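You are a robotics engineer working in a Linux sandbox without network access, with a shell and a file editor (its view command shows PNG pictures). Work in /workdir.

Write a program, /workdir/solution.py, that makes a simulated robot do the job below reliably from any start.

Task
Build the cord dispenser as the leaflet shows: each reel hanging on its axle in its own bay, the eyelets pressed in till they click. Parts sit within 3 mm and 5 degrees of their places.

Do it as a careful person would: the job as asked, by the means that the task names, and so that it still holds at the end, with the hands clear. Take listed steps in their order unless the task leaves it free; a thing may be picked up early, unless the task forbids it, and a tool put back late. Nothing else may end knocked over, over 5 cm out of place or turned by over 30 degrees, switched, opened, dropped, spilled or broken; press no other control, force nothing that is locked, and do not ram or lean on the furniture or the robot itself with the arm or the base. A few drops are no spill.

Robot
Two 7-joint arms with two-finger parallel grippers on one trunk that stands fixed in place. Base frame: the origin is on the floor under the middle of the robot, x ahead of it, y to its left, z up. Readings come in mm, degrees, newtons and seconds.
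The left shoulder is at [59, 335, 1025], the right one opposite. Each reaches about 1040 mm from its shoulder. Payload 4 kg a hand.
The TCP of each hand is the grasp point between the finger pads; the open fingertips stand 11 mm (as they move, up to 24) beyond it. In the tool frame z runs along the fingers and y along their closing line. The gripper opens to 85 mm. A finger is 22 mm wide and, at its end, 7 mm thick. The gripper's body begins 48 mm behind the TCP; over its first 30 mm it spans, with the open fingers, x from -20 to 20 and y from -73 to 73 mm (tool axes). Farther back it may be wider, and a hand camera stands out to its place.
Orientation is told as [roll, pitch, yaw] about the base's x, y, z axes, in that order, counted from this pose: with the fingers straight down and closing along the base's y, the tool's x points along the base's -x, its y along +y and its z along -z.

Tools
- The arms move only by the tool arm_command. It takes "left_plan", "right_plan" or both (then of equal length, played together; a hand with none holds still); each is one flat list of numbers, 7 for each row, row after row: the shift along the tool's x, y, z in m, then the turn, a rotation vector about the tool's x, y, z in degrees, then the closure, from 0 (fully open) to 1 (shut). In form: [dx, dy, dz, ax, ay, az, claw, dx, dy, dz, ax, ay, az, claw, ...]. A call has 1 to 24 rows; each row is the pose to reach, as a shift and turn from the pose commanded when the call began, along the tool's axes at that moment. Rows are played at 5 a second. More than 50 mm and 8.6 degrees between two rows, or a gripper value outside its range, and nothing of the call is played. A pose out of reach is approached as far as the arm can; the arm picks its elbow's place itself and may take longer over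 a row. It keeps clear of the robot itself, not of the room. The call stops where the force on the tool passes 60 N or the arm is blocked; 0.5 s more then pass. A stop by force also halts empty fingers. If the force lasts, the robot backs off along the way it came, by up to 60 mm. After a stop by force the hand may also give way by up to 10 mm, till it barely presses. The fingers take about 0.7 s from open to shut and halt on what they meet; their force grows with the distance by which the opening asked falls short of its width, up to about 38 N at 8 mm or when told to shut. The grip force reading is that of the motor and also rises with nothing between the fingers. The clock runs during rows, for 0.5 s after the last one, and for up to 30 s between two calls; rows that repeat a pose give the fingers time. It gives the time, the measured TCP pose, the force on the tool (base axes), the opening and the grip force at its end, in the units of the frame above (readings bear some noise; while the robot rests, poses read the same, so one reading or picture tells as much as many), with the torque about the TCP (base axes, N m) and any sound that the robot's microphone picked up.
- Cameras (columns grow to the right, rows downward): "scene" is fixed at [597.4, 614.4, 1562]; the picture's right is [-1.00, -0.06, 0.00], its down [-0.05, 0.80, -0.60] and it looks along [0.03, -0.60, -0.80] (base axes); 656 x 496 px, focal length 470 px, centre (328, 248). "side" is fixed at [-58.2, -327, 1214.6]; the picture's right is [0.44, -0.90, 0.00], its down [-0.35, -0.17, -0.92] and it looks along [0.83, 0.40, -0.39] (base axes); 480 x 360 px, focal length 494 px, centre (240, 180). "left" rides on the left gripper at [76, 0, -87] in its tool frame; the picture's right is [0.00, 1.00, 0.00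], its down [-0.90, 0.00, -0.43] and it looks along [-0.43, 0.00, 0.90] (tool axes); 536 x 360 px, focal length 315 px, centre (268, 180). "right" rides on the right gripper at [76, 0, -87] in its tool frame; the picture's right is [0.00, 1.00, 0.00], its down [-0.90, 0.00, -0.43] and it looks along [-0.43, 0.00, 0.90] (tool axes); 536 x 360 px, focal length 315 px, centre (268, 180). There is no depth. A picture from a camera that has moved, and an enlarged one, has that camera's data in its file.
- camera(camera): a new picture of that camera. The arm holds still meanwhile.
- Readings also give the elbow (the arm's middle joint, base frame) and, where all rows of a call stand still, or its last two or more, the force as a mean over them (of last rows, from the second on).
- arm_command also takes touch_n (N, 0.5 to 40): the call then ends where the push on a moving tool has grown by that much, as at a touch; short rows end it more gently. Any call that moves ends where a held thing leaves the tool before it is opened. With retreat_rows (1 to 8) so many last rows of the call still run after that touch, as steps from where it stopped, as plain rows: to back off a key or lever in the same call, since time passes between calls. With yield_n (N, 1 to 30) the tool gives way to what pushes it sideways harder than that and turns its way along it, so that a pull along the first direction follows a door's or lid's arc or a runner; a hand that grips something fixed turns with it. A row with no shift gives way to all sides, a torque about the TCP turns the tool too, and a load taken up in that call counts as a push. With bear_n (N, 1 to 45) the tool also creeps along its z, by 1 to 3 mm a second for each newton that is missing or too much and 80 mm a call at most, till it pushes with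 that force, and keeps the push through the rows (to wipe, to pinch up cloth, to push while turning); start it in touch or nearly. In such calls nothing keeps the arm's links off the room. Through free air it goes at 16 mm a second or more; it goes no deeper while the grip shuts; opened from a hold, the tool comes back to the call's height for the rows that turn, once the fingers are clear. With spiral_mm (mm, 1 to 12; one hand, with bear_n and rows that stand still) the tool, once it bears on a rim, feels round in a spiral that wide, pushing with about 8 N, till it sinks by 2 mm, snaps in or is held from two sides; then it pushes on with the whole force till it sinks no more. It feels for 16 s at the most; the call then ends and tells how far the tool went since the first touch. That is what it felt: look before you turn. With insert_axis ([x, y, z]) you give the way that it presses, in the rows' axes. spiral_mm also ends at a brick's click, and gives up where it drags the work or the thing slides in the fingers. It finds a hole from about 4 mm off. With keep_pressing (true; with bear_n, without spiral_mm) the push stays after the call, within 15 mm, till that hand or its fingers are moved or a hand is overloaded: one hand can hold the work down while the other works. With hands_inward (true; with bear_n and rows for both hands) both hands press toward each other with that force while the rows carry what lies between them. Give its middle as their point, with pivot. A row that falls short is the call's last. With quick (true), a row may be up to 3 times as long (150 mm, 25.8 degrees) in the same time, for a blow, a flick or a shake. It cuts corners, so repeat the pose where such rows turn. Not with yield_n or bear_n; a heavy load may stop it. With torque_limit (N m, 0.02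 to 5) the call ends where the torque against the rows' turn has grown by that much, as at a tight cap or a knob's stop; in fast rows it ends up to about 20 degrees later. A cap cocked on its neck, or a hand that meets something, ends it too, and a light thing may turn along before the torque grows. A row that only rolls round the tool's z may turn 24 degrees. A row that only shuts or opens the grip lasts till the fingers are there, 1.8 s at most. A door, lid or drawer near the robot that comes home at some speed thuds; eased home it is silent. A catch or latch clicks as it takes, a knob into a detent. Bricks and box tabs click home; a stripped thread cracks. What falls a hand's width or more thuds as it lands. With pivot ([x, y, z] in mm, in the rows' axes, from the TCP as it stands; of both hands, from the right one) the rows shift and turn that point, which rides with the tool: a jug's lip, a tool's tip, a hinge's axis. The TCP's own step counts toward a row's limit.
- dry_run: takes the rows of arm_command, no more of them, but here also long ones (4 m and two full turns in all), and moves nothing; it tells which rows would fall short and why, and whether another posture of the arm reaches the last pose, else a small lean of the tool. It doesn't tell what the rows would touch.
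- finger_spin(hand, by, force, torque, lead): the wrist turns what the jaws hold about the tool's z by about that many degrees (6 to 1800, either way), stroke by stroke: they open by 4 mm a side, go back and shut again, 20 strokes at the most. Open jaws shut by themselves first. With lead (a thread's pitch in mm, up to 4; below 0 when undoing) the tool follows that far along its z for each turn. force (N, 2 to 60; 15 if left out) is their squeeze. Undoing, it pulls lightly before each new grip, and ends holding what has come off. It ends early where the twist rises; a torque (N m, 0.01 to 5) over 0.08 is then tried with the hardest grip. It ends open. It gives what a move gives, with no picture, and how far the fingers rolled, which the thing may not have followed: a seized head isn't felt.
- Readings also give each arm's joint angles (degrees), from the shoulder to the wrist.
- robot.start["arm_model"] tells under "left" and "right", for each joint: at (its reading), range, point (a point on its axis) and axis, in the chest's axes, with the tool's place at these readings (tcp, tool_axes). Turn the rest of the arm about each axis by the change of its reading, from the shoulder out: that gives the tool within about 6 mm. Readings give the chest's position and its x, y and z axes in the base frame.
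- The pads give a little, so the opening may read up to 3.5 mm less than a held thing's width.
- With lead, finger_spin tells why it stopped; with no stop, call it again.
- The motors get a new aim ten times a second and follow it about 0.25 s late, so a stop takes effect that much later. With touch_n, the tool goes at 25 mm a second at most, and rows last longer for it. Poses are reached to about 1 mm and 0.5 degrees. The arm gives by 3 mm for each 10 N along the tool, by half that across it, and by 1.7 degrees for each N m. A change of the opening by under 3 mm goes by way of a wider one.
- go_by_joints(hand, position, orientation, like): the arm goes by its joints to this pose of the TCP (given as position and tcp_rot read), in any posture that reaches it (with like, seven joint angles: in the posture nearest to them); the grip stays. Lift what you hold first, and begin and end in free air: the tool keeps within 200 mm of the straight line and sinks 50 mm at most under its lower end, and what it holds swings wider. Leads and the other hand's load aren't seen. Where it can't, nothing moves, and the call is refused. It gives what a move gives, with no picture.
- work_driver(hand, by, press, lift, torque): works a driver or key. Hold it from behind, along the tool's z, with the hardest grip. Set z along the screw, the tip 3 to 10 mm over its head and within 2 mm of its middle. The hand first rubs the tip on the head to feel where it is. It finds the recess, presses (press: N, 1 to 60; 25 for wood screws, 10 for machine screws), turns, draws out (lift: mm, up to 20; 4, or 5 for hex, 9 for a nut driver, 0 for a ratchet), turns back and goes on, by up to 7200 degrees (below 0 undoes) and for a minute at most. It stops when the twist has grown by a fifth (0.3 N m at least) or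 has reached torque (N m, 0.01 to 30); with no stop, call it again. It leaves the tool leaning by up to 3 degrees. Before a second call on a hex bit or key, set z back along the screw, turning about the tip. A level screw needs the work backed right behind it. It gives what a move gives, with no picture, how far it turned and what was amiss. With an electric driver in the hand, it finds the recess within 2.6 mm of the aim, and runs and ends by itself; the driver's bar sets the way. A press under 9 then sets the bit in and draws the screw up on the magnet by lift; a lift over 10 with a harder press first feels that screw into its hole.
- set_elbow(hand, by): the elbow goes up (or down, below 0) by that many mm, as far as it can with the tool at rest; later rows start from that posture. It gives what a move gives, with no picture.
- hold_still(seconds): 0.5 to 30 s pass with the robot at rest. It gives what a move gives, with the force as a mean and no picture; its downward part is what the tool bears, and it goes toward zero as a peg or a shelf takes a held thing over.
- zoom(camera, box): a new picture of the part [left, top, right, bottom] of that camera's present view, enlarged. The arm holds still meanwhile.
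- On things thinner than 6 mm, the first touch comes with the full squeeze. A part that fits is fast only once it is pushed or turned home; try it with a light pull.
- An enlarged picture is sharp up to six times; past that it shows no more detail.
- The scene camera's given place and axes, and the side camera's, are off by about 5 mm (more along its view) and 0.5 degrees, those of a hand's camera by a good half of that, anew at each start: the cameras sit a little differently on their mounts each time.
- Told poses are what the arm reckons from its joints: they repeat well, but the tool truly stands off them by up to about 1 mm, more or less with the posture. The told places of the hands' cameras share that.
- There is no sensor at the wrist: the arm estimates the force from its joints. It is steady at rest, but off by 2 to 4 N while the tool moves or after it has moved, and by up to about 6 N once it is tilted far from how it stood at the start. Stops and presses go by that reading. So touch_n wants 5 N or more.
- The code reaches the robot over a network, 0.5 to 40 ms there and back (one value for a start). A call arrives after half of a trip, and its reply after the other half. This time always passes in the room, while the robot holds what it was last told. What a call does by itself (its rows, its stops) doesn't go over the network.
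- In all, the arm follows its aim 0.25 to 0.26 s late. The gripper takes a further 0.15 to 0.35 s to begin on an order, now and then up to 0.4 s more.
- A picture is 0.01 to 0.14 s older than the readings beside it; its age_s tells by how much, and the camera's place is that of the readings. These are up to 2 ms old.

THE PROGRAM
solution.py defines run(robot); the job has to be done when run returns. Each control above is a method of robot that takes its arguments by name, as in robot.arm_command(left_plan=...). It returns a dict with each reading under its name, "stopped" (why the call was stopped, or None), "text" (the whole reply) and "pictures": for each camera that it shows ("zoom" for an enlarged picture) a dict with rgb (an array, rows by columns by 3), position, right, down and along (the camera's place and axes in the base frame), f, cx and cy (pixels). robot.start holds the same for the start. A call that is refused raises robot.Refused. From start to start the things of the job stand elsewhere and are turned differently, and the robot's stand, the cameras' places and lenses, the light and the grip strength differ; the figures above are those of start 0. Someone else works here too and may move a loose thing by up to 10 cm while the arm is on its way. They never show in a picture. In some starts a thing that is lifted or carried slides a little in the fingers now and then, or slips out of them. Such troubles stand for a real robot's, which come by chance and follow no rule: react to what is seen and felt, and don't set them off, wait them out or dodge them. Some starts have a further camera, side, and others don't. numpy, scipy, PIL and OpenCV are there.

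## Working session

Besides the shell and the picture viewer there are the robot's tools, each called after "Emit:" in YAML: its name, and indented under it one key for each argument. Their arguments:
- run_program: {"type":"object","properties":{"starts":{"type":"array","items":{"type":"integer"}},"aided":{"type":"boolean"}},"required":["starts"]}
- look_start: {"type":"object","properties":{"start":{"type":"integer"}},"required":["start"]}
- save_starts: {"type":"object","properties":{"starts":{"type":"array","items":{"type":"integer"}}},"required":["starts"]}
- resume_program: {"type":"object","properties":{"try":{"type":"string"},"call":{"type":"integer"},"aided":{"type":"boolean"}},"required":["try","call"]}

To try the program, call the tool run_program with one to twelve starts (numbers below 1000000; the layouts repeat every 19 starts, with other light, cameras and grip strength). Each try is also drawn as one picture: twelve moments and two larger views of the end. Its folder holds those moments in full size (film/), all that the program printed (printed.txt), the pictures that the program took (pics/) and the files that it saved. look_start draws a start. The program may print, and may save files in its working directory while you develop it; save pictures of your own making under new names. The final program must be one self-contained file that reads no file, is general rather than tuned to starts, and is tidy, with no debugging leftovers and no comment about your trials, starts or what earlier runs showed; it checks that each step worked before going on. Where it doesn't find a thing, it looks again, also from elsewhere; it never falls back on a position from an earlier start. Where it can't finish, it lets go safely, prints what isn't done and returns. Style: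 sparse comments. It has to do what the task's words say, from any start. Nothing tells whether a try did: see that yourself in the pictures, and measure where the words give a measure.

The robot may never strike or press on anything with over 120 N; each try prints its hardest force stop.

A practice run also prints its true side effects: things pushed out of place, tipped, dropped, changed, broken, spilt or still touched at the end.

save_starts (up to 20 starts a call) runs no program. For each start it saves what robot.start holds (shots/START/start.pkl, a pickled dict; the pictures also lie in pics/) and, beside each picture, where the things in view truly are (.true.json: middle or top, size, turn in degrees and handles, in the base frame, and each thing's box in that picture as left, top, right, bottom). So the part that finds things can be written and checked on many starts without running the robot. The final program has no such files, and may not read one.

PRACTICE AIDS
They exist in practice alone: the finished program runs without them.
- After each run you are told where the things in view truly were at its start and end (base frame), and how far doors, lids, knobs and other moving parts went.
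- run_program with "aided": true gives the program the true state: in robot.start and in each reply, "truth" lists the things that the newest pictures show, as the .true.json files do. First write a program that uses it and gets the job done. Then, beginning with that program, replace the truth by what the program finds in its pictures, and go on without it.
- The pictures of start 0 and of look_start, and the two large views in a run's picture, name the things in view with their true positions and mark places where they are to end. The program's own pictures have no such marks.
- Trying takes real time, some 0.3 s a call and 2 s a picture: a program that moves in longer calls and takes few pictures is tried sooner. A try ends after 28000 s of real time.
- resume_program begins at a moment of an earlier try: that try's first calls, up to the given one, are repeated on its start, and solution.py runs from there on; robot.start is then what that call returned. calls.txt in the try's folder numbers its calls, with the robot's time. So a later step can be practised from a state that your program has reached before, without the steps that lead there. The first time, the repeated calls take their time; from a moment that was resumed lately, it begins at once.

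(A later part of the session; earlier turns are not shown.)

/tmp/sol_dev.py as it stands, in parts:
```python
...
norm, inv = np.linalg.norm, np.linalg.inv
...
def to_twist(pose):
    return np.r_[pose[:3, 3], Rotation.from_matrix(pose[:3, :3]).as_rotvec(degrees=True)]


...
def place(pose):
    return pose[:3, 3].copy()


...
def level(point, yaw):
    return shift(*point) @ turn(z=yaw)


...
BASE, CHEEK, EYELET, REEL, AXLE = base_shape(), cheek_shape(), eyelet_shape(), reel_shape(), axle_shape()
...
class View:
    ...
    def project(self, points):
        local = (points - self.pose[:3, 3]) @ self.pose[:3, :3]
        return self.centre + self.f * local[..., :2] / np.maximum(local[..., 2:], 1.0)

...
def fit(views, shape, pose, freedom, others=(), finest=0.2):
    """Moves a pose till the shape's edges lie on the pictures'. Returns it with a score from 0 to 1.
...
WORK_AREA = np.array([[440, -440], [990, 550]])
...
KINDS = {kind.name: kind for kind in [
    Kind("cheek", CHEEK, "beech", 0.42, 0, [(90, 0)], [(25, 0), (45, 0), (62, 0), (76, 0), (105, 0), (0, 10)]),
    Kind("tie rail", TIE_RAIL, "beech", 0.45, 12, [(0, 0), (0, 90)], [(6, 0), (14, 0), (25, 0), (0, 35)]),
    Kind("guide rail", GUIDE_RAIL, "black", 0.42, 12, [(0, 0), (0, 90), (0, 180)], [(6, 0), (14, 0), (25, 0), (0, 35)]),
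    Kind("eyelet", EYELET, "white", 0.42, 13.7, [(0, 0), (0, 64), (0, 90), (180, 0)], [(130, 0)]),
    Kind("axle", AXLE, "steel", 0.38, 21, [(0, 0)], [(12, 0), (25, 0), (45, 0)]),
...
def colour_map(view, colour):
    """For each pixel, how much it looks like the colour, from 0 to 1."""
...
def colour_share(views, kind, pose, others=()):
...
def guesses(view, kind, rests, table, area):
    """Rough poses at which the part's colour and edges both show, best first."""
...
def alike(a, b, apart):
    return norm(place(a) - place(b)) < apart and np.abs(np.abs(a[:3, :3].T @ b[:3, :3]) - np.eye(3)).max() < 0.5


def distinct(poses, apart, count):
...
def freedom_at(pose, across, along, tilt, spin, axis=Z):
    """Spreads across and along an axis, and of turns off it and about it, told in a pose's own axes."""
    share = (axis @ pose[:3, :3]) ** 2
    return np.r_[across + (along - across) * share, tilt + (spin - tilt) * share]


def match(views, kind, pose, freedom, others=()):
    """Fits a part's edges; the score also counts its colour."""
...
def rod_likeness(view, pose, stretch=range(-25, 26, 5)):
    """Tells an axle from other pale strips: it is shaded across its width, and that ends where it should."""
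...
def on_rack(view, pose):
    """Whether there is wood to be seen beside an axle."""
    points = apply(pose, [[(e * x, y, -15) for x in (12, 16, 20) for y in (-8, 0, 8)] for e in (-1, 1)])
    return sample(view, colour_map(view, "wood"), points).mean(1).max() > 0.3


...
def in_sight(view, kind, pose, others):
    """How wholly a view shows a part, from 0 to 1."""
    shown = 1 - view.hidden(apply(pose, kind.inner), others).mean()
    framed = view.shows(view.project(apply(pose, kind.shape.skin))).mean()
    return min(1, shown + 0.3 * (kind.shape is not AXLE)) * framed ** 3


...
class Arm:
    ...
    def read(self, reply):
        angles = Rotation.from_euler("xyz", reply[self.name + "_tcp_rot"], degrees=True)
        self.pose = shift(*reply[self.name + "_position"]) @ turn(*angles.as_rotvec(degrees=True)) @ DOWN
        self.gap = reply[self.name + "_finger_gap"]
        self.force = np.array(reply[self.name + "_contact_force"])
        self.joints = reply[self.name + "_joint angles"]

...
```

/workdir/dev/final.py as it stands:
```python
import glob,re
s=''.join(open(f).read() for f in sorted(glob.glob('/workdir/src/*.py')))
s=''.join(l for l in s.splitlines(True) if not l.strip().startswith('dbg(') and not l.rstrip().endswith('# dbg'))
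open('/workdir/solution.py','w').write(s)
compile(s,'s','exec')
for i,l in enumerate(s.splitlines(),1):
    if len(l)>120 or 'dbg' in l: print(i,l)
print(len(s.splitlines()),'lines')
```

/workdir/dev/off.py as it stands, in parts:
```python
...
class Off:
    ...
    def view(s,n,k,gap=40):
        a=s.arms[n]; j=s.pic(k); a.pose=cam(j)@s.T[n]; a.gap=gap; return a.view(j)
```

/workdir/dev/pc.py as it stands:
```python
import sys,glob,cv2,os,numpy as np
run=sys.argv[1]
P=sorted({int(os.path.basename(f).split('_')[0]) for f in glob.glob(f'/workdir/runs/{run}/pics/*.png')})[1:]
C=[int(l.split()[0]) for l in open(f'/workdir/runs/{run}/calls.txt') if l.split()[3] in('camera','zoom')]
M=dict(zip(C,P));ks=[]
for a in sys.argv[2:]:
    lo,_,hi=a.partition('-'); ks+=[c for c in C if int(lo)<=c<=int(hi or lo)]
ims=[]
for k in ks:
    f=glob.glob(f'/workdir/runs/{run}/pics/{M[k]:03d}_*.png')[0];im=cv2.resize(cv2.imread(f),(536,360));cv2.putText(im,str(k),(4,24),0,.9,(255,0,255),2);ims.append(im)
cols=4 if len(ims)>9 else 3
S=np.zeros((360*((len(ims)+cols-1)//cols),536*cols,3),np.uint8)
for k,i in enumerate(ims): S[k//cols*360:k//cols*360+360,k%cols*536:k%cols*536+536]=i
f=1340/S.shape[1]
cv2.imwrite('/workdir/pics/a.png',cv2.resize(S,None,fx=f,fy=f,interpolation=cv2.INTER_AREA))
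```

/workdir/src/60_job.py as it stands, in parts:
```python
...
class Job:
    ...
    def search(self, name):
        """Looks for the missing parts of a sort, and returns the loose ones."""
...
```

Emit:
run_program:
  starts: [600,601,602,603,604,605,606,607,608,609,610,611]

```text
start 600: the program ran to its end; ended at 614 s after 427 calls; force stops 0; side effects: none; picture: runs/035_start600/film.png
truly, at the start (base frame, mm): dispenser base middle [708.0, 50.0, 750.0], turned -90.0 degrees; side cheek middle [597.0, 224.0, 775.0], turned -84.0 degrees; side cheek middle [588.0, 276.0, 775.0], turned -93.0 degrees; side cheek middle [804.0, 216.0, 775.0], turned -92.0 degrees; side cheek middle [817.0, 273.0, 775.0], turned -113.0 degrees; steel axle middle [636.0, -286.0, 761.0], turned -153.0 degrees; red reel middle [725.0, -145.0, 776.0], turned -179.0 degrees; steel axle middle [686.0, -261.0, 761.0], turned -153.0 degrees; yellow reel middle [810.0, -143.0, 776.0], turned -179.0 degrees; steel axle middle [735.0, -237.0, 761.0], turned -153.0 degrees; blue reel middle [640.0, -147.0, 776.0], turned -179.0 degrees; guide rail middle [534.0, 29.0, 759.0], turned -91.0 degrees; tie rail middle [588.0, 29.0, 757.0], turned -91.0 degrees; cord eyelet middle [666.0, 362.0, 755.0], turned -74.0 degrees; cord eyelet middle [714.0, 376.0, 755.0], turned -74.0 degrees; cord eyelet middle [762.0, 390.0, 755.0], turned -74.0 degrees
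truly, at the end (base frame, mm): dispenser base middle [709.0, 50.0, 750.0], turned -91.0 degrees; side cheek middle [708.0, 15.0, 783.0], turned -90.0 degrees; side cheek middle [708.0, -55.0, 783.0], turned -90.0 degrees; side cheek middle [710.0, 155.0, 783.0], turned -90.0 degrees; side cheek middle [709.0, 85.0, 783.0], turned -90.0 degrees; steel axle middle [709.0, -21.0, 804.0], turned 179.0 degrees; red reel middle [709.0, 120.0, 803.0], turned 180.0 degrees; steel axle middle [710.0, 121.0, 804.0], turned 180.0 degrees; yellow reel middle [708.0, 50.0, 803.0], turned -1.0 degrees; steel axle middle [708.0, 49.0, 804.0], turned -1.0 degrees; blue reel middle [709.0, -20.0, 803.0], turned 179.0 degrees; guide rail middle [663.0, 50.0, 785.0], turned -91.0 degrees; tie rail middle [754.0, 50.0, 783.0], turned -91.0 degrees; cord eyelet middle [664.0, 120.0, 793.0], turned -95.0 degrees; cord eyelet middle [662.0, -20.0, 793.0], turned -104.0 degrees; cord eyelet middle [663.0, 50.0, 793.0], turned -95.0 degrees

start 601: the program ran to its end; ended at 704 s after 479 calls; force stops 0; side effects: none; picture: runs/035_start601/film.png
truly, at the start (base frame, mm): dispenser base middle [735.0, 36.0, 750.0], turned -89.0 degrees; side cheek middle [568.0, 214.0, 775.0], turned -100.0 degrees; side cheek middle [572.0, 276.0, 775.0], turned -81.0 degrees; side cheek middle [699.0, 223.0, 775.0], turned -94.0 degrees; side cheek middle [888.0, 253.0, 775.0], turned -79.0 degrees; steel axle middle [671.0, -317.0, 761.0], turned -163.0 degrees; red reel middle [681.0, -166.0, 776.0], turned 172.0 degrees; steel axle middle [724.0, -301.0, 761.0], turned -163.0 degrees; yellow reel middle [765.0, -178.0, 776.0], turned 172.0 degrees; steel axle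 middle [776.0, -285.0, 761.0], turned -163.0 degrees; blue reel middle [597.0, -153.0, 776.0], turned 172.0 degrees; guide rail middle [527.0, 32.0, 759.0], turned -91.0 degrees; tie rail middle [581.0, 31.0, 757.0], turned -91.0 degrees; cord eyelet middle [615.0, 403.0, 755.0], turned -121.0 degrees; cord eyelet middle [658.0, 377.0, 755.0], turned -121.0 degrees; cord eyelet middle [701.0, 352.0, 755.0], turned -121.0 degrees
truly, at the end (base frame, mm): dispenser base middle [737.0, 36.0, 750.0], turned -90.0 degrees; side cheek middle [737.0, -69.0, 783.0], turned -90.0 degrees; side cheek middle [736.0, 71.0, 783.0], turned -89.0 degrees; side cheek middle [737.0, 1.0, 783.0], turned -89.0 degrees; side cheek middle [736.0, 142.0, 783.0], turned -90.0 degrees; steel axle middle [736.0, 36.0, 804.0], turned -180.0 degrees; red reel middle [736.0, 106.0, 803.0], turned -179.0 degrees; steel axle middle [736.0, 106.0, 804.0], turned -180.0 degrees; yellow reel middle [736.0, 37.0, 803.0], turned -180.0 degrees; steel axle middle [737.0, -33.0, 804.0], turned -180.0 degrees; blue reel middle [737.0, -33.0, 803.0], turned -180.0 degrees; guide rail middle [691.0, 36.0, 785.0], turned -90.0 degrees; tie rail middle [782.0, 37.0, 783.0], turned -90.0 degrees; cord eyelet middle [691.0, 36.0, 793.0], turned -131.0 degrees; cord eyelet middle [691.0, 106.0, 793.0], turned -137.0 degrees; cord eyelet middle [691.0, -34.0, 793.0], turned -143.0 degrees

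start 602: the program ran to its end; ended at 598 s after 415 calls; force stops 0; side effects: none; picture: runs/035_start602/film.png
truly, at the start (base frame, mm): dispenser base middle [763.0, 15.0, 750.0], turned -88.0 degrees; side cheek middle [593.0, 188.0, 775.0], turned -84.0 degrees; side cheek middle [561.0, 248.0, 775.0], turned -101.0 degrees; side cheek middle [722.0, 180.0, 775.0], turned -92.0 degrees; side cheek middle [698.0, 258.0, 775.0], turned -117.0 degrees; steel axle middle [652.0, -303.0, 761.0], turned 175.0 degrees; red reel middle [669.0, -182.0, 776.0], turned 176.0 degrees; steel axle middle [707.0, -308.0, 761.0], turned 175.0 degrees; yellow reel middle [754.0, -187.0, 776.0], turned 176.0 degrees; steel axle middle [762.0, -312.0, 761.0], turned 175.0 degrees; blue reel middle [584.0, -176.0, 776.0], turned 176.0 degrees; guide rail middle [533.0, 21.0, 759.0], turned -91.0 degrees; tie rail middle [587.0, 20.0, 757.0], turned -91.0 degrees; cord eyelet middle [625.0, 337.0, 755.0], turned -89.0 degrees; cord eyelet middle [675.0, 338.0, 755.0], turned -89.0 degrees; cord eyelet middle [725.0, 339.0, 755.0], turned -89.0 degrees
truly, at the end (base frame, mm): dispenser base middle [764.0, 15.0, 750.0], turned -88.0 degrees; side cheek middle [768.0, -90.0, 783.0], turned -88.0 degrees; side cheek middle [762.0, 50.0, 783.0], turned -88.0 degrees; side cheek middle [765.0, -20.0, 783.0], turned -88.0 degrees; side cheek middle [759.0, 120.0, 783.0], turned 92.0 degrees; steel axle middle [766.0, -55.0, 804.0], turned -178.0 degrees; red reel middle [760.0, 86.0, 803.0], turned -178.0 degrees; yellow reel middle [764.0, 16.0, 803.0], turned -178.0 degrees; blue reel middle [767.0, -54.0, 803.0], turned 2.0 degrees; guide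 rail middle [718.0, 13.0, 785.0], turned -88.0 degrees; tie rail middle [808.0, 17.0, 783.0], turned -88.0 degrees; cord eyelet middle [715.0, 83.0, 793.0], turned -89.0 degrees; cord eyelet middle [721.0, -56.0, 793.0], turned -113.0 degrees; cord eyelet middle [718.0, 13.0, 793.0], turned -106.0 degrees; eyelet block middle [675.0, 338.0, 747.0], turned -89.0 degrees; axle rest middle [707.0, -308.0, 750.0], turned -95.0 degrees

start 603: the program ran to its end; ended at 588 s after 419 calls; force stops 0; side effects: none; picture: runs/035_start603/film.png
truly, at the start (base frame, mm): dispenser base middle [748.0, 26.0, 750.0], turned -92.0 degrees; side cheek middle [579.0, 231.0, 775.0], turned -91.0 degrees; side cheek middle [580.0, 285.0, 775.0], turned -105.0 degrees; side cheek middle [762.0, 202.0, 775.0], turned -83.0 degrees; side cheek middle [719.0, 279.0, 775.0], turned -85.0 degrees; steel axle middle [544.0, -276.0, 761.0], turned 163.0 degrees; red reel middle [631.0, -155.0, 776.0], turned 178.0 degrees; steel axle middle [596.0, -292.0, 761.0], turned 163.0 degrees; yellow reel middle [716.0, -158.0, 776.0], turned 178.0 degrees; steel axle middle [649.0, -307.0, 761.0], turned 163.0 degrees; blue reel middle [546.0, -153.0, 776.0], turned 178.0 degrees; guide rail middle [553.0, 22.0, 759.0], turned -87.0 degrees; tie rail middle [607.0, 25.0, 757.0], turned -87.0 degrees; cord eyelet middle [695.0, 390.0, 755.0], turned -92.0 degrees; cord eyelet middle [745.0, 388.0, 755.0], turned -92.0 degrees; cord eyelet middle [795.0, 386.0, 755.0], turned -92.0 degrees
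truly, at the end (base frame, mm): dispenser base middle [748.0, 26.0, 750.0], turned -92.0 degrees; side cheek middle [749.0, 61.0, 783.0], turned -91.0 degrees; side cheek middle [750.0, 131.0, 783.0], turned -91.0 degrees; side cheek middle [744.0, -79.0, 783.0], turned -91.0 degrees; side cheek middle [747.0, -9.0, 783.0], turned -91.0 degrees; steel axle middle [746.0, -43.0, 804.0], turned 178.0 degrees; red reel middle [749.0, 96.0, 803.0], turned 178.0 degrees; yellow reel middle [747.0, 26.0, 803.0], turned 179.0 degrees; steel axle middle [749.0, 97.0, 804.0], turned 178.0 degrees; blue reel middle [746.0, -44.0, 803.0], turned 179.0 degrees; guide rail middle [702.0, 27.0, 785.0], turned -92.0 degrees; tie rail middle [793.0, 25.0, 783.0], turned -92.0 degrees; cord eyelet middle [702.0, 27.0, 793.0], turned -126.0 degrees; cord eyelet middle [700.0, -43.0, 793.0], turned -147.0 degrees; cord eyelet middle [704.0, 97.0, 793.0], turned -115.0 degrees; axle rest middle [596.0, -292.0, 750.0], turned -106.0 degrees

start 604: the program ran to its end; ended at 965 s after 536 calls; force stops 0; side effects: none; picture: runs/035_start604/film.png
truly, at the start (base frame, mm): dispenser base middle [733.0, 43.0, 750.0], turned -89.0 degrees; side cheek middle [612.0, 214.0, 775.0], turned -86.0 degrees; side cheek middle [569.0, 278.0, 775.0], turned -84.0 degrees; side cheek middle [798.0, 222.0, 775.0], turned -96.0 degrees; side cheek middle [769.0, 287.0, 775.0], turned -85.0 degrees; steel axle middle [593.0, -280.0, 761.0], turned -153.0 degrees; red reel middle [618.0, -144.0, 776.0], turned 180.0 degrees; steel axle middle [642.0, -255.0, 761.0], turned -153.0 degrees; yellow reel middle [703.0, -145.0, 776.0], turned 180.0 degrees; steel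 axle middle [691.0, -230.0, 761.0], turned -153.0 degrees; blue reel middle [533.0, -144.0, 776.0], turned 180.0 degrees; guide rail middle [551.0, 58.0, 759.0], turned -88.0 degrees; tie rail middle [605.0, 60.0, 757.0], turned -88.0 degrees; cord eyelet middle [654.0, 354.0, 755.0], turned -87.0 degrees; cord eyelet middle [704.0, 356.0, 755.0], turned -87.0 degrees; cord eyelet middle [754.0, 358.0, 755.0], turned -87.0 degrees
truly, at the end (base frame, mm): dispenser base middle [733.0, 43.0, 750.0], turned -89.0 degrees; side cheek middle [734.0, 8.0, 783.0], turned -89.0 degrees; side cheek middle [733.0, 78.0, 783.0], turned -89.0 degrees; side cheek middle [731.0, 148.0, 783.0], turned -88.0 degrees; side cheek middle [736.0, -62.0, 783.0], turned -89.0 degrees; steel axle middle [734.0, -28.0, 804.0], turned -179.0 degrees; red reel middle [732.0, 113.0, 803.0], turned -179.0 degrees; steel axle middle [733.0, 45.0, 804.0], turned -179.0 degrees; yellow reel middle [733.0, 44.0, 803.0], turned -179.0 degrees; blue reel middle [734.0, -27.0, 803.0], turned -179.0 degrees; guide rail middle [688.0, 42.0, 785.0], turned -89.0 degrees; tie rail middle [778.0, 45.0, 783.0], turned -89.0 degrees; cord eyelet middle [689.0, -28.0, 793.0], turned -101.0 degrees; cord eyelet middle [686.0, 112.0, 793.0], turned -113.0 degrees; cord eyelet middle [688.0, 42.0, 793.0], turned -108.0 degrees; eyelet block middle [704.0, 356.0, 747.0], turned -87.0 degrees

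start 605: the program ran to its end; ended at 588 s after 409 calls; force stops 0; side effects: none; picture: runs/035_start605/film.png
truly, at the start (base frame, mm): dispenser base middle [732.0, 32.0, 750.0], turned -88.0 degrees; side cheek middle [593.0, 228.0, 775.0], turned -90.0 degrees; side cheek middle [610.0, 285.0, 775.0], turned -93.0 degrees; side cheek middle [727.0, 192.0, 775.0], turned -87.0 degrees; side cheek middle [825.0, 279.0, 775.0], turned -120.0 degrees; steel axle middle [628.0, -291.0, 761.0], turned 171.0 degrees; red reel middle [712.0, -165.0, 776.0], turned -173.0 degrees; steel axle middle [683.0, -300.0, 761.0], turned 171.0 degrees; yellow reel middle [796.0, -155.0, 776.0], turned -173.0 degrees; steel axle middle [737.0, -309.0, 761.0], turned 171.0 degrees; blue reel middle [628.0, -175.0, 776.0], turned -173.0 degrees; guide rail middle [568.0, 41.0, 759.0], turned -87.0 degrees; tie rail middle [622.0, 44.0, 757.0], turned -87.0 degrees; cord eyelet middle [586.0, 335.0, 755.0], turned -80.0 degrees; cord eyelet middle [635.0, 344.0, 755.0], turned -80.0 degrees; cord eyelet middle [685.0, 353.0, 755.0], turned -80.0 degrees
truly, at the end (base frame, mm): dispenser base middle [733.0, 32.0, 750.0], turned -88.0 degrees; side cheek middle [732.0, 67.0, 783.0], turned -88.0 degrees; side cheek middle [734.0, -3.0, 783.0], turned -88.0 degrees; side cheek middle [737.0, -73.0, 783.0], turned -88.0 degrees; side cheek middle [729.0, 137.0, 783.0], turned -88.0 degrees; steel axle middle [735.0, -38.0, 804.0], turned -178.0 degrees; red reel middle [730.0, 103.0, 803.0], turned -178.0 degrees; yellow reel middle [732.0, 32.0, 803.0], turned -178.0 degrees; steel axle middle [731.0, 103.0, 804.0], turned -178.0 degrees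; blue reel middle [735.0, -38.0, 803.0], turned -178.0 degrees; guide rail middle [687.0, 30.0, 785.0], turned -88.0 degrees; tie rail middle [777.0, 34.0, 783.0], turned -88.0 degrees; cord eyelet middle [687.0, 30.0, 793.0], turned -96.0 degrees; cord eyelet middle [690.0, -40.0, 793.0], turned -104.0 degrees; cord eyelet middle [685.0, 100.0, 793.0], turned -99.0 degrees; eyelet block middle [636.0, 344.0, 747.0], turned -79.0 degrees

start 606: the program ran to its end; ended at 582 s after 413 calls; force stops 0; side effects: none; picture: runs/035_start606/film.png
truly, at the start (base frame, mm): dispenser base middle [735.0, 35.0, 750.0], turned -81.0 degrees; side cheek middle [583.0, 229.0, 775.0], turned -86.0 degrees; side cheek middle [598.0, 272.0, 775.0], turned -90.0 degrees; side cheek middle [758.0, 218.0, 775.0], turned -96.0 degrees; side cheek middle [746.0, 269.0, 775.0], turned -84.0 degrees; steel axle middle [575.0, -313.0, 761.0], turned -154.0 degrees; red reel middle [642.0, -179.0, 776.0], turned 179.0 degrees; steel axle middle [624.0, -289.0, 761.0], turned -154.0 degrees; yellow reel middle [727.0, -181.0, 776.0], turned 179.0 degrees; steel axle middle [674.0, -265.0, 761.0], turned -154.0 degrees; blue reel middle [557.0, -177.0, 776.0], turned 179.0 degrees; guide rail middle [525.0, -1.0, 759.0], turned -90.0 degrees; tie rail middle [579.0, -1.0, 757.0], turned -90.0 degrees; cord eyelet middle [721.0, 331.0, 755.0], turned -76.0 degrees; cord eyelet middle [769.0, 343.0, 755.0], turned -76.0 degrees; cord eyelet middle [817.0, 355.0, 755.0], turned -76.0 degrees
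truly, at the end (base frame, mm): dispenser base middle [735.0, 35.0, 750.0], turned -81.0 degrees; side cheek middle [752.0, -68.0, 783.0], turned -80.0 degrees; side cheek middle [741.0, 1.0, 783.0], turned -80.0 degrees; side cheek middle [718.0, 139.0, 783.0], turned -80.0 degrees; side cheek middle [729.0, 70.0, 783.0], turned -80.0 degrees; steel axle middle [747.0, -34.0, 804.0], turned -171.0 degrees; red reel middle [724.0, 104.0, 803.0], turned -170.0 degrees; yellow reel middle [736.0, 35.0, 803.0], turned -170.0 degrees; steel axle middle [724.0, 104.0, 804.0], turned -170.0 degrees; blue reel middle [747.0, -34.0, 803.0], turned -170.0 degrees; guide rail middle [690.0, 28.0, 785.0], turned -80.0 degrees; tie rail middle [779.0, 44.0, 783.0], turned -80.0 degrees; cord eyelet middle [690.0, 28.0, 793.0], turned -101.0 degrees; cord eyelet middle [702.0, -41.0, 793.0], turned -125.0 degrees; cord eyelet middle [679.0, 97.0, 793.0], turned -110.0 degrees; axle rest middle [625.0, -289.0, 750.0], turned -63.0 degrees

start 607: the program ran to its end; ended at 580 s after 410 calls; force stops 0; side effects: none; picture: runs/035_start607/film.png
truly, at the start (base frame, mm): dispenser base middle [750.0, 25.0, 750.0], turned -102.0 degrees; side cheek middle [618.0, 210.0, 775.0], turned -87.0 degrees; side cheek middle [625.0, 262.0, 775.0], turned -93.0 degrees; side cheek middle [778.0, 217.0, 775.0], turned -88.0 degrees; side cheek middle [767.0, 264.0, 775.0], turned -85.0 degrees; steel axle middle [578.0, -302.0, 761.0], turned -175.0 degrees; red reel middle [686.0, -177.0, 776.0], turned -174.0 degrees; steel axle middle [632.0, -297.0, 761.0], turned -175.0 degrees; yellow reel middle [771.0, -168.0, 776.0], turned -174.0 degrees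; steel axle middle [687.0, -293.0, 761.0], turned -175.0 degrees; blue reel middle [602.0, -186.0, 776.0], turned -174.0 degrees; guide rail middle [558.0, 22.0, 759.0], turned -92.0 degrees; tie rail middle [612.0, 20.0, 757.0], turned -92.0 degrees; cord eyelet middle [578.0, 333.0, 755.0], turned -82.0 degrees; cord eyelet middle [628.0, 340.0, 755.0], turned -82.0 degrees; cord eyelet middle [677.0, 347.0, 755.0], turned -82.0 degrees
truly, at the end (base frame, mm): dispenser base middle [750.0, 25.0, 750.0], turned -102.0 degrees; side cheek middle [742.0, -9.0, 783.0], turned -102.0 degrees; side cheek middle [728.0, -78.0, 783.0], turned -102.0 degrees; side cheek middle [757.0, 59.0, 783.0], turned -102.0 degrees; side cheek middle [771.0, 128.0, 783.0], turned -102.0 degrees; steel axle middle [736.0, -44.0, 804.0], turned 168.0 degrees; red reel middle [764.0, 93.0, 803.0], turned 168.0 degrees; steel axle middle [749.0, 25.0, 804.0], turned 168.0 degrees; yellow reel middle [749.0, 25.0, 803.0], turned 168.0 degrees; steel axle middle [764.0, 92.0, 804.0], turned 168.0 degrees; blue reel middle [736.0, -43.0, 803.0], turned 169.0 degrees; guide rail middle [705.0, 34.0, 785.0], turned -102.0 degrees; tie rail middle [794.0, 15.0, 783.0], turned -102.0 degrees; cord eyelet middle [719.0, 102.0, 793.0], turned -72.0 degrees; cord eyelet middle [705.0, 34.0, 793.0], turned -97.0 degrees; cord eyelet middle [691.0, -35.0, 793.0], turned -99.0 degrees

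start 608: the program ran to its end; ended at 582 s after 410 calls; force stops 0; side effects: none; picture: runs/035_start608/film.png
truly, at the start (base frame, mm): dispenser base middle [717.0, 20.0, 750.0], turned -87.0 degrees; side cheek middle [617.0, 215.0, 775.0], turned -102.0 degrees; side cheek middle [611.0, 274.0, 775.0], turned -87.0 degrees; side cheek middle [861.0, 216.0, 775.0], turned -83.0 degrees; side cheek middle [864.0, 268.0, 775.0], turned -96.0 degrees; steel axle middle [623.0, -275.0, 761.0], turned -176.0 degrees; red reel middle [638.0, -178.0, 776.0], turned -177.0 degrees; steel axle middle [678.0, -271.0, 761.0], turned -176.0 degrees; yellow reel middle [722.0, -173.0, 776.0], turned -177.0 degrees; steel axle middle [733.0, -267.0, 761.0], turned -176.0 degrees; blue reel middle [553.0, -183.0, 776.0], turned -177.0 degrees; guide rail middle [528.0, 57.0, 759.0], turned -94.0 degrees; tie rail middle [582.0, 53.0, 757.0], turned -94.0 degrees; cord eyelet middle [649.0, 411.0, 755.0], turned -115.0 degrees; cord eyelet middle [695.0, 391.0, 755.0], turned -115.0 degrees; cord eyelet middle [740.0, 370.0, 755.0], turned -115.0 degrees
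truly, at the end (base frame, mm): dispenser base middle [717.0, 20.0, 750.0], turned -87.0 degrees; side cheek middle [715.0, 55.0, 783.0], turned -87.0 degrees; side cheek middle [719.0, -15.0, 783.0], turned -87.0 degrees; side cheek middle [722.0, -85.0, 783.0], turned -87.0 degrees; side cheek middle [711.0, 125.0, 783.0], turned -87.0 degrees; steel axle middle [721.0, -49.0, 804.0], turned -177.0 degrees; red reel middle [713.0, 91.0, 803.0], turned -177.0 degrees; steel axle middle [716.0, 20.0, 804.0], turned -177.0 degrees; yellow reel middle [716.0, 20.0, 803.0], turned -177.0 degrees; steel axle middle [713.0, 90.0, 804.0], turned -177.0 degrees; blue reel middle [721.0, -50.0, 803.0], turned -177.0 degrees; guide rail middle [671.0, 17.0, 785.0], turned -87.0 degrees; tie rail middle [761.0, 22.0, 783.0], turned -87.0 degrees; cord eyelet middle [668.0, 87.0, 793.0], turned -136.0 degrees; cord eyelet middle [671.0, 17.0, 793.0], turned -149.0 degrees; cord eyelet middle [675.0, -53.0, 793.0], turned -141.0 degrees

start 609: the program ran to its end; ended at 638 s after 442 calls; force stops 0; side effects: none; picture: runs/035_start609/film.png
truly, at the start (base frame, mm): dispenser base middle [757.0, 37.0, 750.0], turned -98.0 degrees; side cheek middle [598.0, 184.0, 775.0], turned -70.0 degrees; side cheek middle [578.0, 269.0, 775.0], turned -91.0 degrees; side cheek middle [737.0, 216.0, 775.0], turned -98.0 degrees; side cheek middle [770.0, 281.0, 775.0], turned -96.0 degrees; steel axle middle [677.0, -274.0, 761.0], turned 169.0 degrees; red reel middle [680.0, -179.0, 776.0], turned -177.0 degrees; steel axle middle [731.0, -285.0, 761.0], turned 169.0 degrees; yellow reel middle [765.0, -174.0, 776.0], turned -177.0 degrees;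 steel axle middle [785.0, -296.0, 761.0], turned 169.0 degrees; blue reel middle [595.0, -184.0, 776.0], turned -177.0 degrees; guide rail middle [545.0, 21.0, 759.0], turned -98.0 degrees; tie rail middle [599.0, 13.0, 757.0], turned -98.0 degrees; cord eyelet middle [665.0, 377.0, 755.0], turned -79.0 degrees; cord eyelet middle [714.0, 386.0, 755.0], turned -79.0 degrees; cord eyelet middle [764.0, 395.0, 755.0], turned -79.0 degrees
truly, at the end (base frame, mm): dispenser base middle [757.0, 37.0, 750.0], turned -98.0 degrees; side cheek middle [742.0, -67.0, 783.0], turned -98.0 degrees; side cheek middle [761.0, 71.0, 783.0], turned -98.0 degrees; side cheek middle [752.0, 2.0, 783.0], turned -98.0 degrees; side cheek middle [771.0, 140.0, 783.0], turned -98.0 degrees; steel axle middle [757.0, 37.0, 804.0], turned 172.0 degrees; red reel middle [766.0, 106.0, 803.0], turned -8.0 degrees; steel axle middle [766.0, 106.0, 804.0], turned 172.0 degrees; yellow reel middle [757.0, 36.0, 803.0], turned 172.0 degrees; steel axle middle [746.0, -33.0, 804.0], turned 172.0 degrees; blue reel middle [746.0, -33.0, 803.0], turned 172.0 degrees; guide rail middle [711.0, 43.0, 785.0], turned -98.0 degrees; tie rail middle [801.0, 30.0, 783.0], turned -98.0 degrees; cord eyelet middle [711.0, 43.0, 793.0], turned -103.0 degrees; cord eyelet middle [721.0, 112.0, 793.0], turned -86.0 degrees; cord eyelet middle [701.0, -27.0, 793.0], turned -124.0 degrees

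start 610: the program ran to its end; ended at 613 s after 426 calls; force stops 0; side effects: none; picture: runs/035_start610/film.png
truly, at the start (base frame, mm): dispenser base middle [764.0, 43.0, 750.0], turned -94.0 degrees; side cheek middle [587.0, 190.0, 775.0], turned -89.0 degrees; side cheek middle [579.0, 257.0, 775.0], turned -88.0 degrees; side cheek middle [722.0, 218.0, 775.0], turned -83.0 degrees; side cheek middle [767.0, 276.0, 775.0], turned -95.0 degrees; steel axle middle [609.0, -301.0, 761.0], turned -166.0 degrees; red reel middle [721.0, -160.0, 776.0], turned -172.0 degrees; steel axle middle [663.0, -288.0, 761.0], turned -166.0 degrees; yellow reel middle [805.0, -148.0, 776.0], turned -172.0 degrees; steel axle middle [716.0, -275.0, 761.0], turned -166.0 degrees; blue reel middle [637.0, -172.0, 776.0], turned -172.0 degrees; guide rail middle [564.0, 38.0, 759.0], turned -99.0 degrees; tie rail middle [617.0, 29.0, 757.0], turned -99.0 degrees; cord eyelet middle [602.0, 377.0, 755.0], turned -111.0 degrees; cord eyelet middle [648.0, 359.0, 755.0], turned -111.0 degrees; cord eyelet middle [695.0, 341.0, 755.0], turned -111.0 degrees
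truly, at the end (base frame, mm): dispenser base middle [764.0, 43.0, 750.0], turned -94.0 degrees; side cheek middle [757.0, -62.0, 783.0], turned -93.0 degrees; side cheek middle [766.0, 78.0, 783.0], turned -94.0 degrees; side cheek middle [762.0, 8.0, 783.0], turned -93.0 degrees; side cheek middle [770.0, 148.0, 783.0], turned -93.0 degrees; steel axle middle [759.0, -26.0, 804.0], turned 177.0 degrees; red reel middle [768.0, 113.0, 803.0], turned 177.0 degrees; yellow reel middle [764.0, 43.0, 803.0], turned 176.0 degrees; steel axle middle [768.0, 113.0, 804.0], turned 177.0 degrees; blue reel middle [759.0, -27.0, 803.0], turned 177.0 degrees; guide rail middle [718.0, 45.0, 785.0], turned -93.0 degrees; tie rail middle [809.0, 41.0, 783.0], turned -93.0 degrees; cord eyelet middle [723.0, 115.0, 793.0], turned -120.0 degrees; cord eyelet middle [714.0, -25.0, 793.0], turned -123.0 degrees; cord eyelet middle [718.0, 45.0, 793.0], turned -123.0 degrees; eyelet block middle [648.0, 359.0, 747.0], turned -111.0 degrees

start 611: the program ran to its end; ended at 599 s after 419 calls; force stops 0; side effects: none; picture: runs/035_start611/film.png
truly, at the start (base frame, mm): dispenser base middle [730.0, 45.0, 750.0], turned -94.0 degrees; side cheek middle [599.0, 229.0, 775.0], turned -92.0 degrees; side cheek middle [583.0, 288.0, 775.0], turned -94.0 degrees; side cheek middle [758.0, 216.0, 775.0], turned -79.0 degrees; side cheek middle [820.0, 288.0, 775.0], turned -84.0 degrees; steel axle middle [632.0, -304.0, 761.0], turned -169.0 degrees; red reel middle [625.0, -174.0, 776.0], turned -173.0 degrees; steel axle middle [686.0, -294.0, 761.0], turned -169.0 degrees; yellow reel middle [710.0, -163.0, 776.0], turned -173.0 degrees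; steel axle middle [740.0, -283.0, 761.0], turned -169.0 degrees; blue reel middle [541.0, -184.0, 776.0], turned -173.0 degrees; guide rail middle [532.0, 53.0, 759.0], turned -83.0 degrees; tie rail middle [586.0, 60.0, 757.0], turned -83.0 degrees; cord eyelet middle [670.0, 399.0, 755.0], turned -124.0 degrees; cord eyelet middle [712.0, 371.0, 755.0], turned -124.0 degrees; cord eyelet middle [753.0, 343.0, 755.0], turned -124.0 degrees
truly, at the end (base frame, mm): dispenser base middle [730.0, 45.0, 750.0], turned -94.0 degrees; side cheek middle [733.0, 80.0, 783.0], turned -94.0 degrees; side cheek middle [728.0, 11.0, 783.0], turned -94.0 degrees; side cheek middle [722.0, -59.0, 783.0], turned -94.0 degrees; side cheek middle [738.0, 150.0, 783.0], turned -94.0 degrees; steel axle middle [731.0, 45.0, 804.0], turned 175.0 degrees; red reel middle [735.0, 115.0, 803.0], turned 176.0 degrees; steel axle middle [735.0, 115.0, 804.0], turned 176.0 degrees; yellow reel middle [731.0, 44.0, 803.0], turned -5.0 degrees; steel axle middle [725.0, -25.0, 804.0], turned 175.0 degrees; blue reel middle [725.0, -25.0, 803.0], turned 175.0 degrees; guide rail middle [685.0, 48.0, 785.0], turned -95.0 degrees; tie rail middle [775.0, 43.0, 783.0], turned -94.0 degrees; cord eyelet middle [690.0, 118.0, 793.0], turned -138.0 degrees; cord eyelet middle [679.0, -21.0, 793.0], turned -162.0 degrees; cord eyelet middle [685.0, 48.0, 793.0], turned -156.0 degrees
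```

```bash
cd /workdir; python3 dev/final.py; ls runs/*start600; grep "SETBACK" runs/*start6[01]?/dbg.txt | cut -c10-140; grep -h "\] cal " runs/*start6[01]?/dbg.txt | awk '{printf "%s ", $3}'
```

```text
1840 lines
calls.txt
dbg.txt
film
film.png
log.pkl
pics
printed.txt
solution.py
start604/dbg.txt:[136] SETBACK something has slipped out of the left hand
start604/dbg.txt:[136] SETBACK the cheek has slipped out of the fingers
0.82 0.86 0.77 0.77 0.84 0.83 0.72 0.76 0.82 0.9 0.82 0.84 0.7 0.74 0.72 0.88 0.79 0.89 0.77 0.77 0.87 0.76 0.85 0.87 
```

```bash
cd /workdir; cat > dev/marg.py <<'E'
import sys,re,collections
D=collections.defaultdict(list)
for f in sys.argv[1:]:
    st=re.search(r'start(\d+)',f)[1]; name=''
    for l in open(f):
        if m:=re.match(r'\[(\d+)\]\s+plan (\w+)',l): name=m[2] if m[2] not in('red','yellow','blue') else 'reel'
        if m:=re.match(r'\[(\d+)\]\s+(held|base|result|find base|see [a-z ]+?|found [a-z ]+?) ([\d.]+) ',l):
            k=re.sub('(red|yellow|blue) ','',m[2]); k+=' '+name if k in('held','base','result') else ''
            D[k].append((float(m[3]),st,m[1]))
            if k.startswith('see') and 'reel' not in k: D['col '+k].append((float(l.split()[-1]),st,m[1]))
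            if k.startswith('result'): D['-way '+k].append((-float(l.split()[-1]),st,m[1]))
        if m:=re.match(r'\[(\d+)\]\s+down \((.*?)\)',l):
            if m[2]!='0, 0': D['nudge'].append((0,st,m[1]+name))
for k in sorted(D):
    v=sorted(D[k]); print(k.ljust(20),len(v),'med',v[len(v)//2][0],*[f'{a}@{b}/{c}' for a,b,c in v[:4]])
E
python3 dev/marg.py runs/035_*/dbg.txt; grep -h "examine\|rearrange\|drag" runs/035_start60[149]/dbg.txt | cut -c1-130
```

```text
-way result cheek    50 med -1.87 -4.09@601/153 -3.36@601/122 -2.7@611/62 -2.66@603/39
-way result guide    12 med -0.95 -1.89@610/172 -1.63@606/162 -1.42@602/164 -1.27@601/208
-way result reel     36 med -0.97 -1.81@611/361 -1.54@607/352 -1.51@602/300 -1.5@607/294
-way result tie      22 med -1.98 -9.38@601/181 -9.33@610/145 -9.12@606/135 -9.07@605/134
base cheek           196 med 0.69 0.51@601/141 0.53@601/143 0.55@601/153 0.57@602/107
base eyelet          108 med 0.66 0.54@601/277 0.56@601/274 0.56@601/280 0.57@601/254
base guide           48 med 0.66 0.53@601/201 0.55@607/153 0.57@604/208 0.57@604/210
base reel            144 med 0.6 0.52@607/404 0.53@607/402 0.53@611/413 0.54@601/354
base tie             58 med 0.65 0.53@604/186 0.54@601/174 0.56@611/127 0.57@606/128
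col see axle         36 med 0.89 0.74@611/306 0.75@603/363 0.75@604/480 0.78@609/329
col see cheek        49 med 0.91 0.53@602/93 0.75@600/104 0.76@605/90 0.81@604/106
col see eyelet       36 med 0.89 0.73@604/222 0.73@604/247 0.75@604/271 0.81@603/166
col see guide rail   12 med 0.87 0.69@608/143 0.71@604/198 0.76@607/141 0.78@600/156
col see tie rail     12 med 0.7 0.41@604/174 0.52@603/115 0.54@600/129 0.62@608/116
find base            12 med 0.82 0.8@605/18 0.81@600/18 0.81@607/18 0.81@608/18
found axle           36 med 0.6 0.2@604/18 0.47@601/19 0.51@600/18 0.52@600/18
found cheek          48 med 0.7 0.61@601/19 0.64@600/18 0.64@606/18 0.65@605/18
found eyelet         36 med 0.71 0.6@600/18 0.62@600/18 0.63@600/18 0.65@604/18
found guide rail     12 med 0.73 0.66@607/18 0.68@610/18 0.7@608/18 0.7@609/18
found reel           36 med 0.71 0.51@601/19 0.53@609/18 0.54@601/19 0.55@600/18
found tie rail       12 med 0.72 0.63@607/18 0.67@609/18 0.67@610/18 0.69@600/18
held axle            36 med 0.72 0.54@600/262 0.56@609/270 0.59@608/309 0.59@609/338
held cheek           147 med 0.68 0.54@601/86 0.54@601/88 0.55@601/90 0.56@601/143
held eyelet          108 med 0.8 0.67@602/208 0.68@602/205 0.7@609/197 0.71@609/228
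held guide           36 med 0.74 0.67@601/199 0.67@601/201 0.69@601/197 0.71@602/157
held reel            108 med 0.74 0.53@601/347 0.53@601/349 0.55@601/345 0.58@611/296
held tie             36 med 0.87 0.8@601/170 0.8@607/126 0.81@607/122 0.83@607/124
nudge                1 med 0 0@610/90cheek
result cheek         50 med 0.68 0.53@601/153 0.56@605/85 0.57@601/97 0.57@609/103
result guide         12 med 0.68 0.62@600/175 0.62@601/208 0.64@604/217 0.65@606/162
result reel          36 med 0.7 0.55@601/354 0.64@607/352 0.64@609/317 0.64@611/301
result tie           22 med 0.72 0.65@601/181 0.68@601/185 0.68@604/193 0.68@606/135
see axle             36 med 0.53 0.35@600/255 0.37@601/298 0.42@600/317 0.42@607/299
see cheek            49 med 0.58 0.47@611/89 0.49@600/33 0.49@601/130 0.5@600/77
see eyelet           36 med 0.72 0.65@601/237 0.65@601/263 0.66@601/213 0.66@605/218
see guide rail       12 med 0.72 0.65@601/189 0.7@600/156 0.7@604/198 0.7@611/142
see reel             253 med 0.77 0.54@605/361 0.55@607/319 0.56@609/351 0.57@609/339
see tie rail         12 med 0.87 0.7@601/160 0.76@600/129 0.76@606/116 0.82@605/115
[31]  examine red reel 0.8 [ 681.53 -165.31  776.     -0.     -0.    171.51] True
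[42]  examine yellow reel 0.77 [ 765.63 -177.78  776.     -0.     -0.    171.41] True
[53]  examine axle 0.68 [ 724.   -300.93  761.     -0.     -0.     16.8 ] True
[38]  examine axle 0.35 [ 689.95 -227.21  765.31   21.36    5.05   26.26] False
[54]  examine axle 0.11 [701.88 363.4  767.31  38.34 -46.13 -92.47] True
[147]  examine cheek 0.72 [770.84 223.38 740.     0.     0.    -6.15] True
[390]  examine axle 0.12 [ 876.16 -143.4   761.     -0.      0.     -0.59] True
[476]  examine axle 0.78 [ 592.87 -279.28  761.     -0.     -0.     26.97] True
[30]  examine yellow reel 0.79 [ 765.03 -174.31  776.      0.      0.      3.11] True
```

```bash
cd /workdir; grep "axle\|candidate" runs/035_start604/dbg.txt | cut -c1-130 | head -30; grep -n "RACKS\|def axle_rack\|def rack" -A3 src/20_shapes.py | head -30; python3 dev/pc.py 035_start604 7-9 19-27 466-476
```

```text
[18] found axle 0.78 [ 641.7  -255.23  760.74    0.01    0.     28.51]
[18] found axle 0.69 [ 691.04 -229.96  760.84    0.      0.     28.19]
[18] found axle 0.2 [ 865.96 -205.12  761.55   -0.01   -0.     17.19]
[28]  candidate 0.5 [ 685.34 -226.78  766.75    0.84    0.21   27.81]
[38]  examine axle 0.35 [ 689.95 -227.21  765.31   21.36    5.05   26.26] False
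[45]  candidate 0.5 [756.73 364.4  763.33  26.19  49.83 113.47]
[54]  examine axle 0.11 [701.88 363.4  767.31  38.34 -46.13 -92.47] True
[141]  candidate 0.5 [769.86 223.67 740.06  -0.04  -0.68 173.99]
[311]  plan axle right 2.37 (array([ 691.04, -229.96,  761.  ]), array([ 0.,  0., -0.]), array([656.16,  69.87,  93.23]), array([5
[316]   see axle 0.55 [-0.22  0.34 -0.03  0.02 -0.   -1.27] [ 690.68 -229.76  760.97] 0.83
[381]  candidate 0.5 [ 876.26 -131.72  753.74   -3.23   -0.27    7.73]
[390]  examine axle 0.12 [ 876.16 -143.4   761.     -0.      0.     -0.59] True
[404]  plan axle right 2.27 (array([ 641.7 , -255.23,  761.  ]), array([ 0.,  0., -0.]), array([605.03,  62.9 ,  89.05]), array([6
[409]   see axle 0.44 [ 0.25  0.77 -0.05  0.01 -0.   -1.52] [ 641.55 -254.43  760.95] 0.82
[467]  candidate 0.5 [ 592.64 -279.04  760.62    0.07    0.02   27.22]
[476]  examine axle 0.78 [ 592.87 -279.28  761.     -0.     -0.     26.97] True
[476]  plan axle right 1.63 (array([ 592.87, -279.28,  761.  ]), array([-0., -0.,  0.]), array([554.21,  57.28,  83.65]), array([5
[480]   see axle 0.59 [-0.44 -0.   -0.04  0.02  0.   -0.04] [ 592.48 -279.48  760.96] 0.75
186:def rack_shape(*boxes):
187-    """The piece of a rack that lies under one part, in that part's frame; each box has a twin opposite."""
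188-    shape = Shape(8)
189-    for (xs, ys, zs), e in itertools.product(boxes, (-1, 1)):
--
228:RACKS = {
229-    **dict.fromkeys(RAILS, rack_shape(((-27, 27), (30, 40), (-12, 0)), ((21, 33), (-30, 30), (-12, -6)))),
230-    EYELET: rack_shape(((-19, 19), (-19, 19), (-13.7, 0))),
231-    AXLE: rack_shape(((-27, 27), (17, 22.5), (-21, -5)), ((-27, 27), (0, 17), (-21, -15))),
```

View /workdir/pics/a.png

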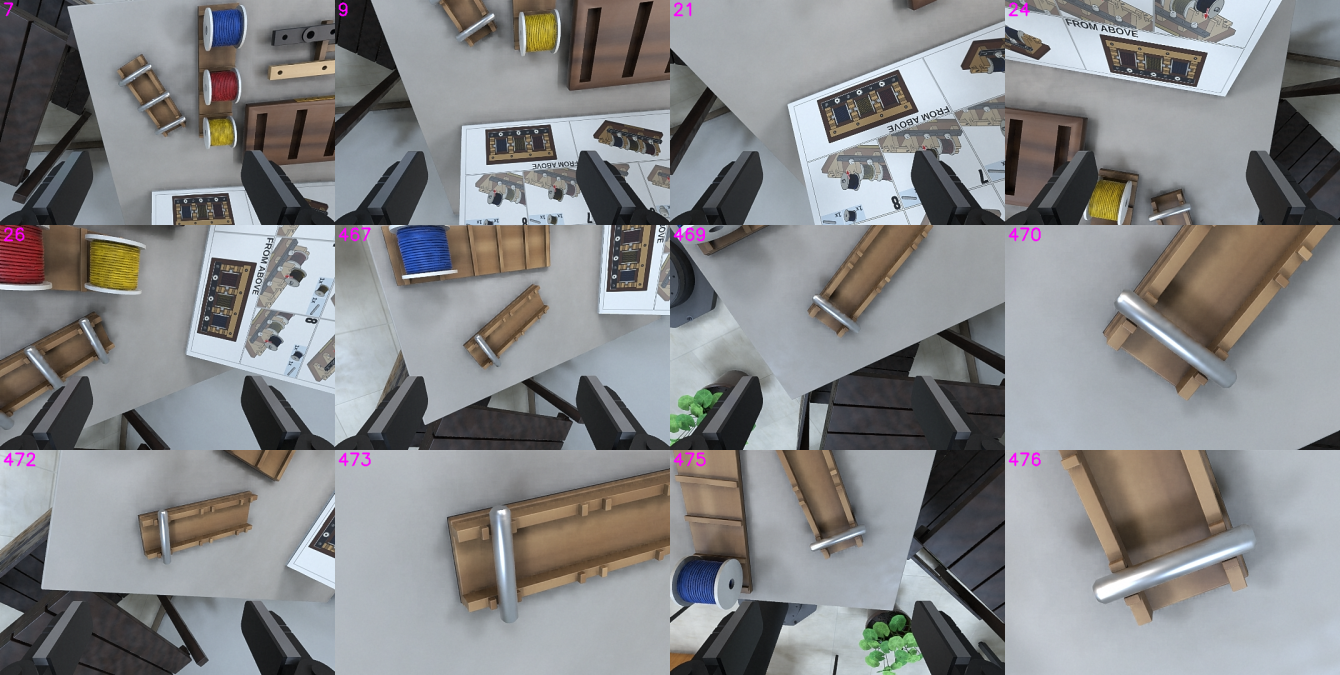

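Emit:
save_starts:
  starts: [604,509]

```text
shots/604: start.pkl, pics/000_scene.true.json, pics/000_right.true.json, pics/000_left.true.json, pics/000_side.true.json
shots/509: start.pkl, pics/000_scene.true.json, pics/000_right.true.json, pics/000_left.true.json, pics/000_side.true.json
```

```bash
cd /workdir; cat > /tmp/c8.py <<'E'
exec(open('dev/off.py').read())
K=KINDS['axle'];ims=[]
for run,ks,p in (('035_start604',(7,13,28),level((593,-280,761),27)),('031_start509',(7,13),level((593,-280,761),27)),('031_start500',(8,10,14),level((690,-315,761),-27))):
  o=Off(run)
  for k in ks:
    v=o.view('right',k,85.3)
    if in_sight(v,K,p,())<.3: continue
    q,s=fit([v],AXLE,p,freedom_at(p,2,.5,.2,2)*K.telling,finest=.5)
    g=guesses(v,K,K.rests[:1],740,WORK_AREA); c=distinct(g,9,17)
    print(run,k,'fit %.2f col %.2f rod %.2f'%(s,colour_share([v],K,q),rod_likeness(v,q)),on_rack(v,q),in_sight(v,K,q,()),[i for i,x in enumerate(g) if alike(x,p,8)][:3],[i for i,x in enumerate(c) if alike(x,p,8)])
    x,y=v.project(place(p)).astype(int); x=max(x,50);y=max(y,50)
    ims.append(np.vstack([cv2.resize(a[y-50:y+50,x-50:x+50],(300,300),interpolation=0) for a in (v.rgb[...,::-1],np.dstack([(colour_map(v,'steel')*255).astype(np.uint8)]*3))]))
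cv2.imwrite('pics/a.png',np.hstack(ims[:4]))
E
timeout 200 python3 /tmp/c8.py 2>&1 | tail -12
```

```text
035_start604 7 fit 0.53 col 0.98 rod 0.86 True 1.0 [20, 45, 60] [10]
035_start604 28 fit 0.77 col 0.87 rod 1.07 True 1.0 [39, 56, 88] [14]
031_start509 7 fit 0.43 col 1.00 rod 1.05 True 1.0 [59, 74, 87] []
031_start500 8 fit 0.48 col 0.99 rod 1.10 True 1.0 [1, 2, 17] [1, 8]
031_start500 10 fit 0.46 col 0.99 rod 1.09 True 1.0 [69] []
```

View /workdir/pics/a.png

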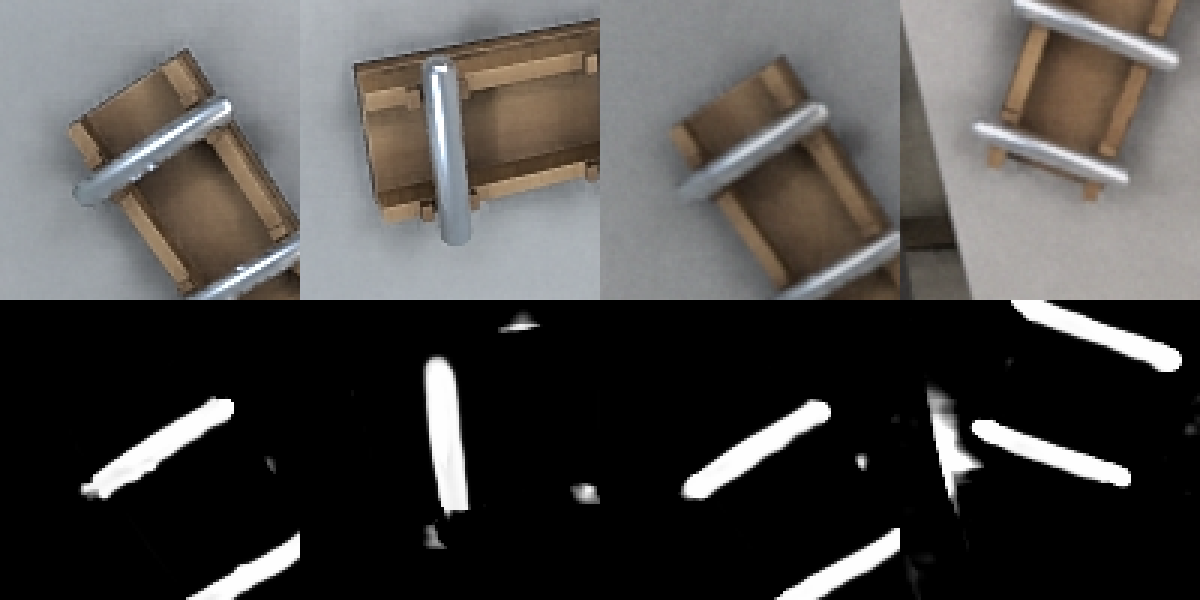

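```bash
cd /workdir; cat > /tmp/c9.py <<'E'
exec(open('dev/off.py').read())
K=KINDS['axle']
for run,ks,p in (('035_start604',(7,28),level((593,-280,761),27)),('031_start509',(7,),level((593,-280,761),27))):
  o=Off(run)
  for k in ks:
    v=o.view('right',k,85.3)
    g=guesses(v,K,K.rests[:1],740,WORK_AREA); c=distinct(g,9,17)
    print(run,k,[tuple(place(x)[:2].astype(int).tolist()) for x in c])
    for i,x in enumerate(c):
        if norm(place(x)-place(p))<40:
            q,s=match([v],K,x,freedom_at(x,2,.5,.2,2))
            print('  ',i,to_twist(inv(p)@x)[[0,1,5]],round(s,2),to_twist(inv(p)@q)[[0,1,5]])
E
timeout 200 python3 /tmp/c9.py 2>&1 | tail -22
```

```text
035_start604 7 [(861, -208), (861, -185), (862, -171), (861, -146), (859, -222), (861, -158), (859, -112), (857, -236), (858, -249), (687, -229), (589, -281), (639, -257), (697, -164), (887, -196), (888, -185), (681, -209), (619, -110)]
   10 [-3.58  0.26  1.39] 0.42 [-0.48  0.07  2.23]
035_start604 28 [(641, -257), (858, -207), (856, -181), (856, -165), (687, -229), (857, -146), (854, -221), (853, -191), (853, -151), (631, -165), (852, -247), (857, -133), (853, -108), (854, -93), (595, -283), (875, -281), (853, -224)]
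   14 [ 0.86 -4.25  1.39] 0.8 [-1.29 -0.55 -0.14]
031_start509 7 [(862, -209), (861, -182), (861, -162), (862, -151), (859, -222), (685, -225), (639, -257), (697, -164), (887, -162), (691, -235), (860, -237), (887, -196), (869, -189), (888, -151), (743, -108), (861, -135), (681, -209)]
```

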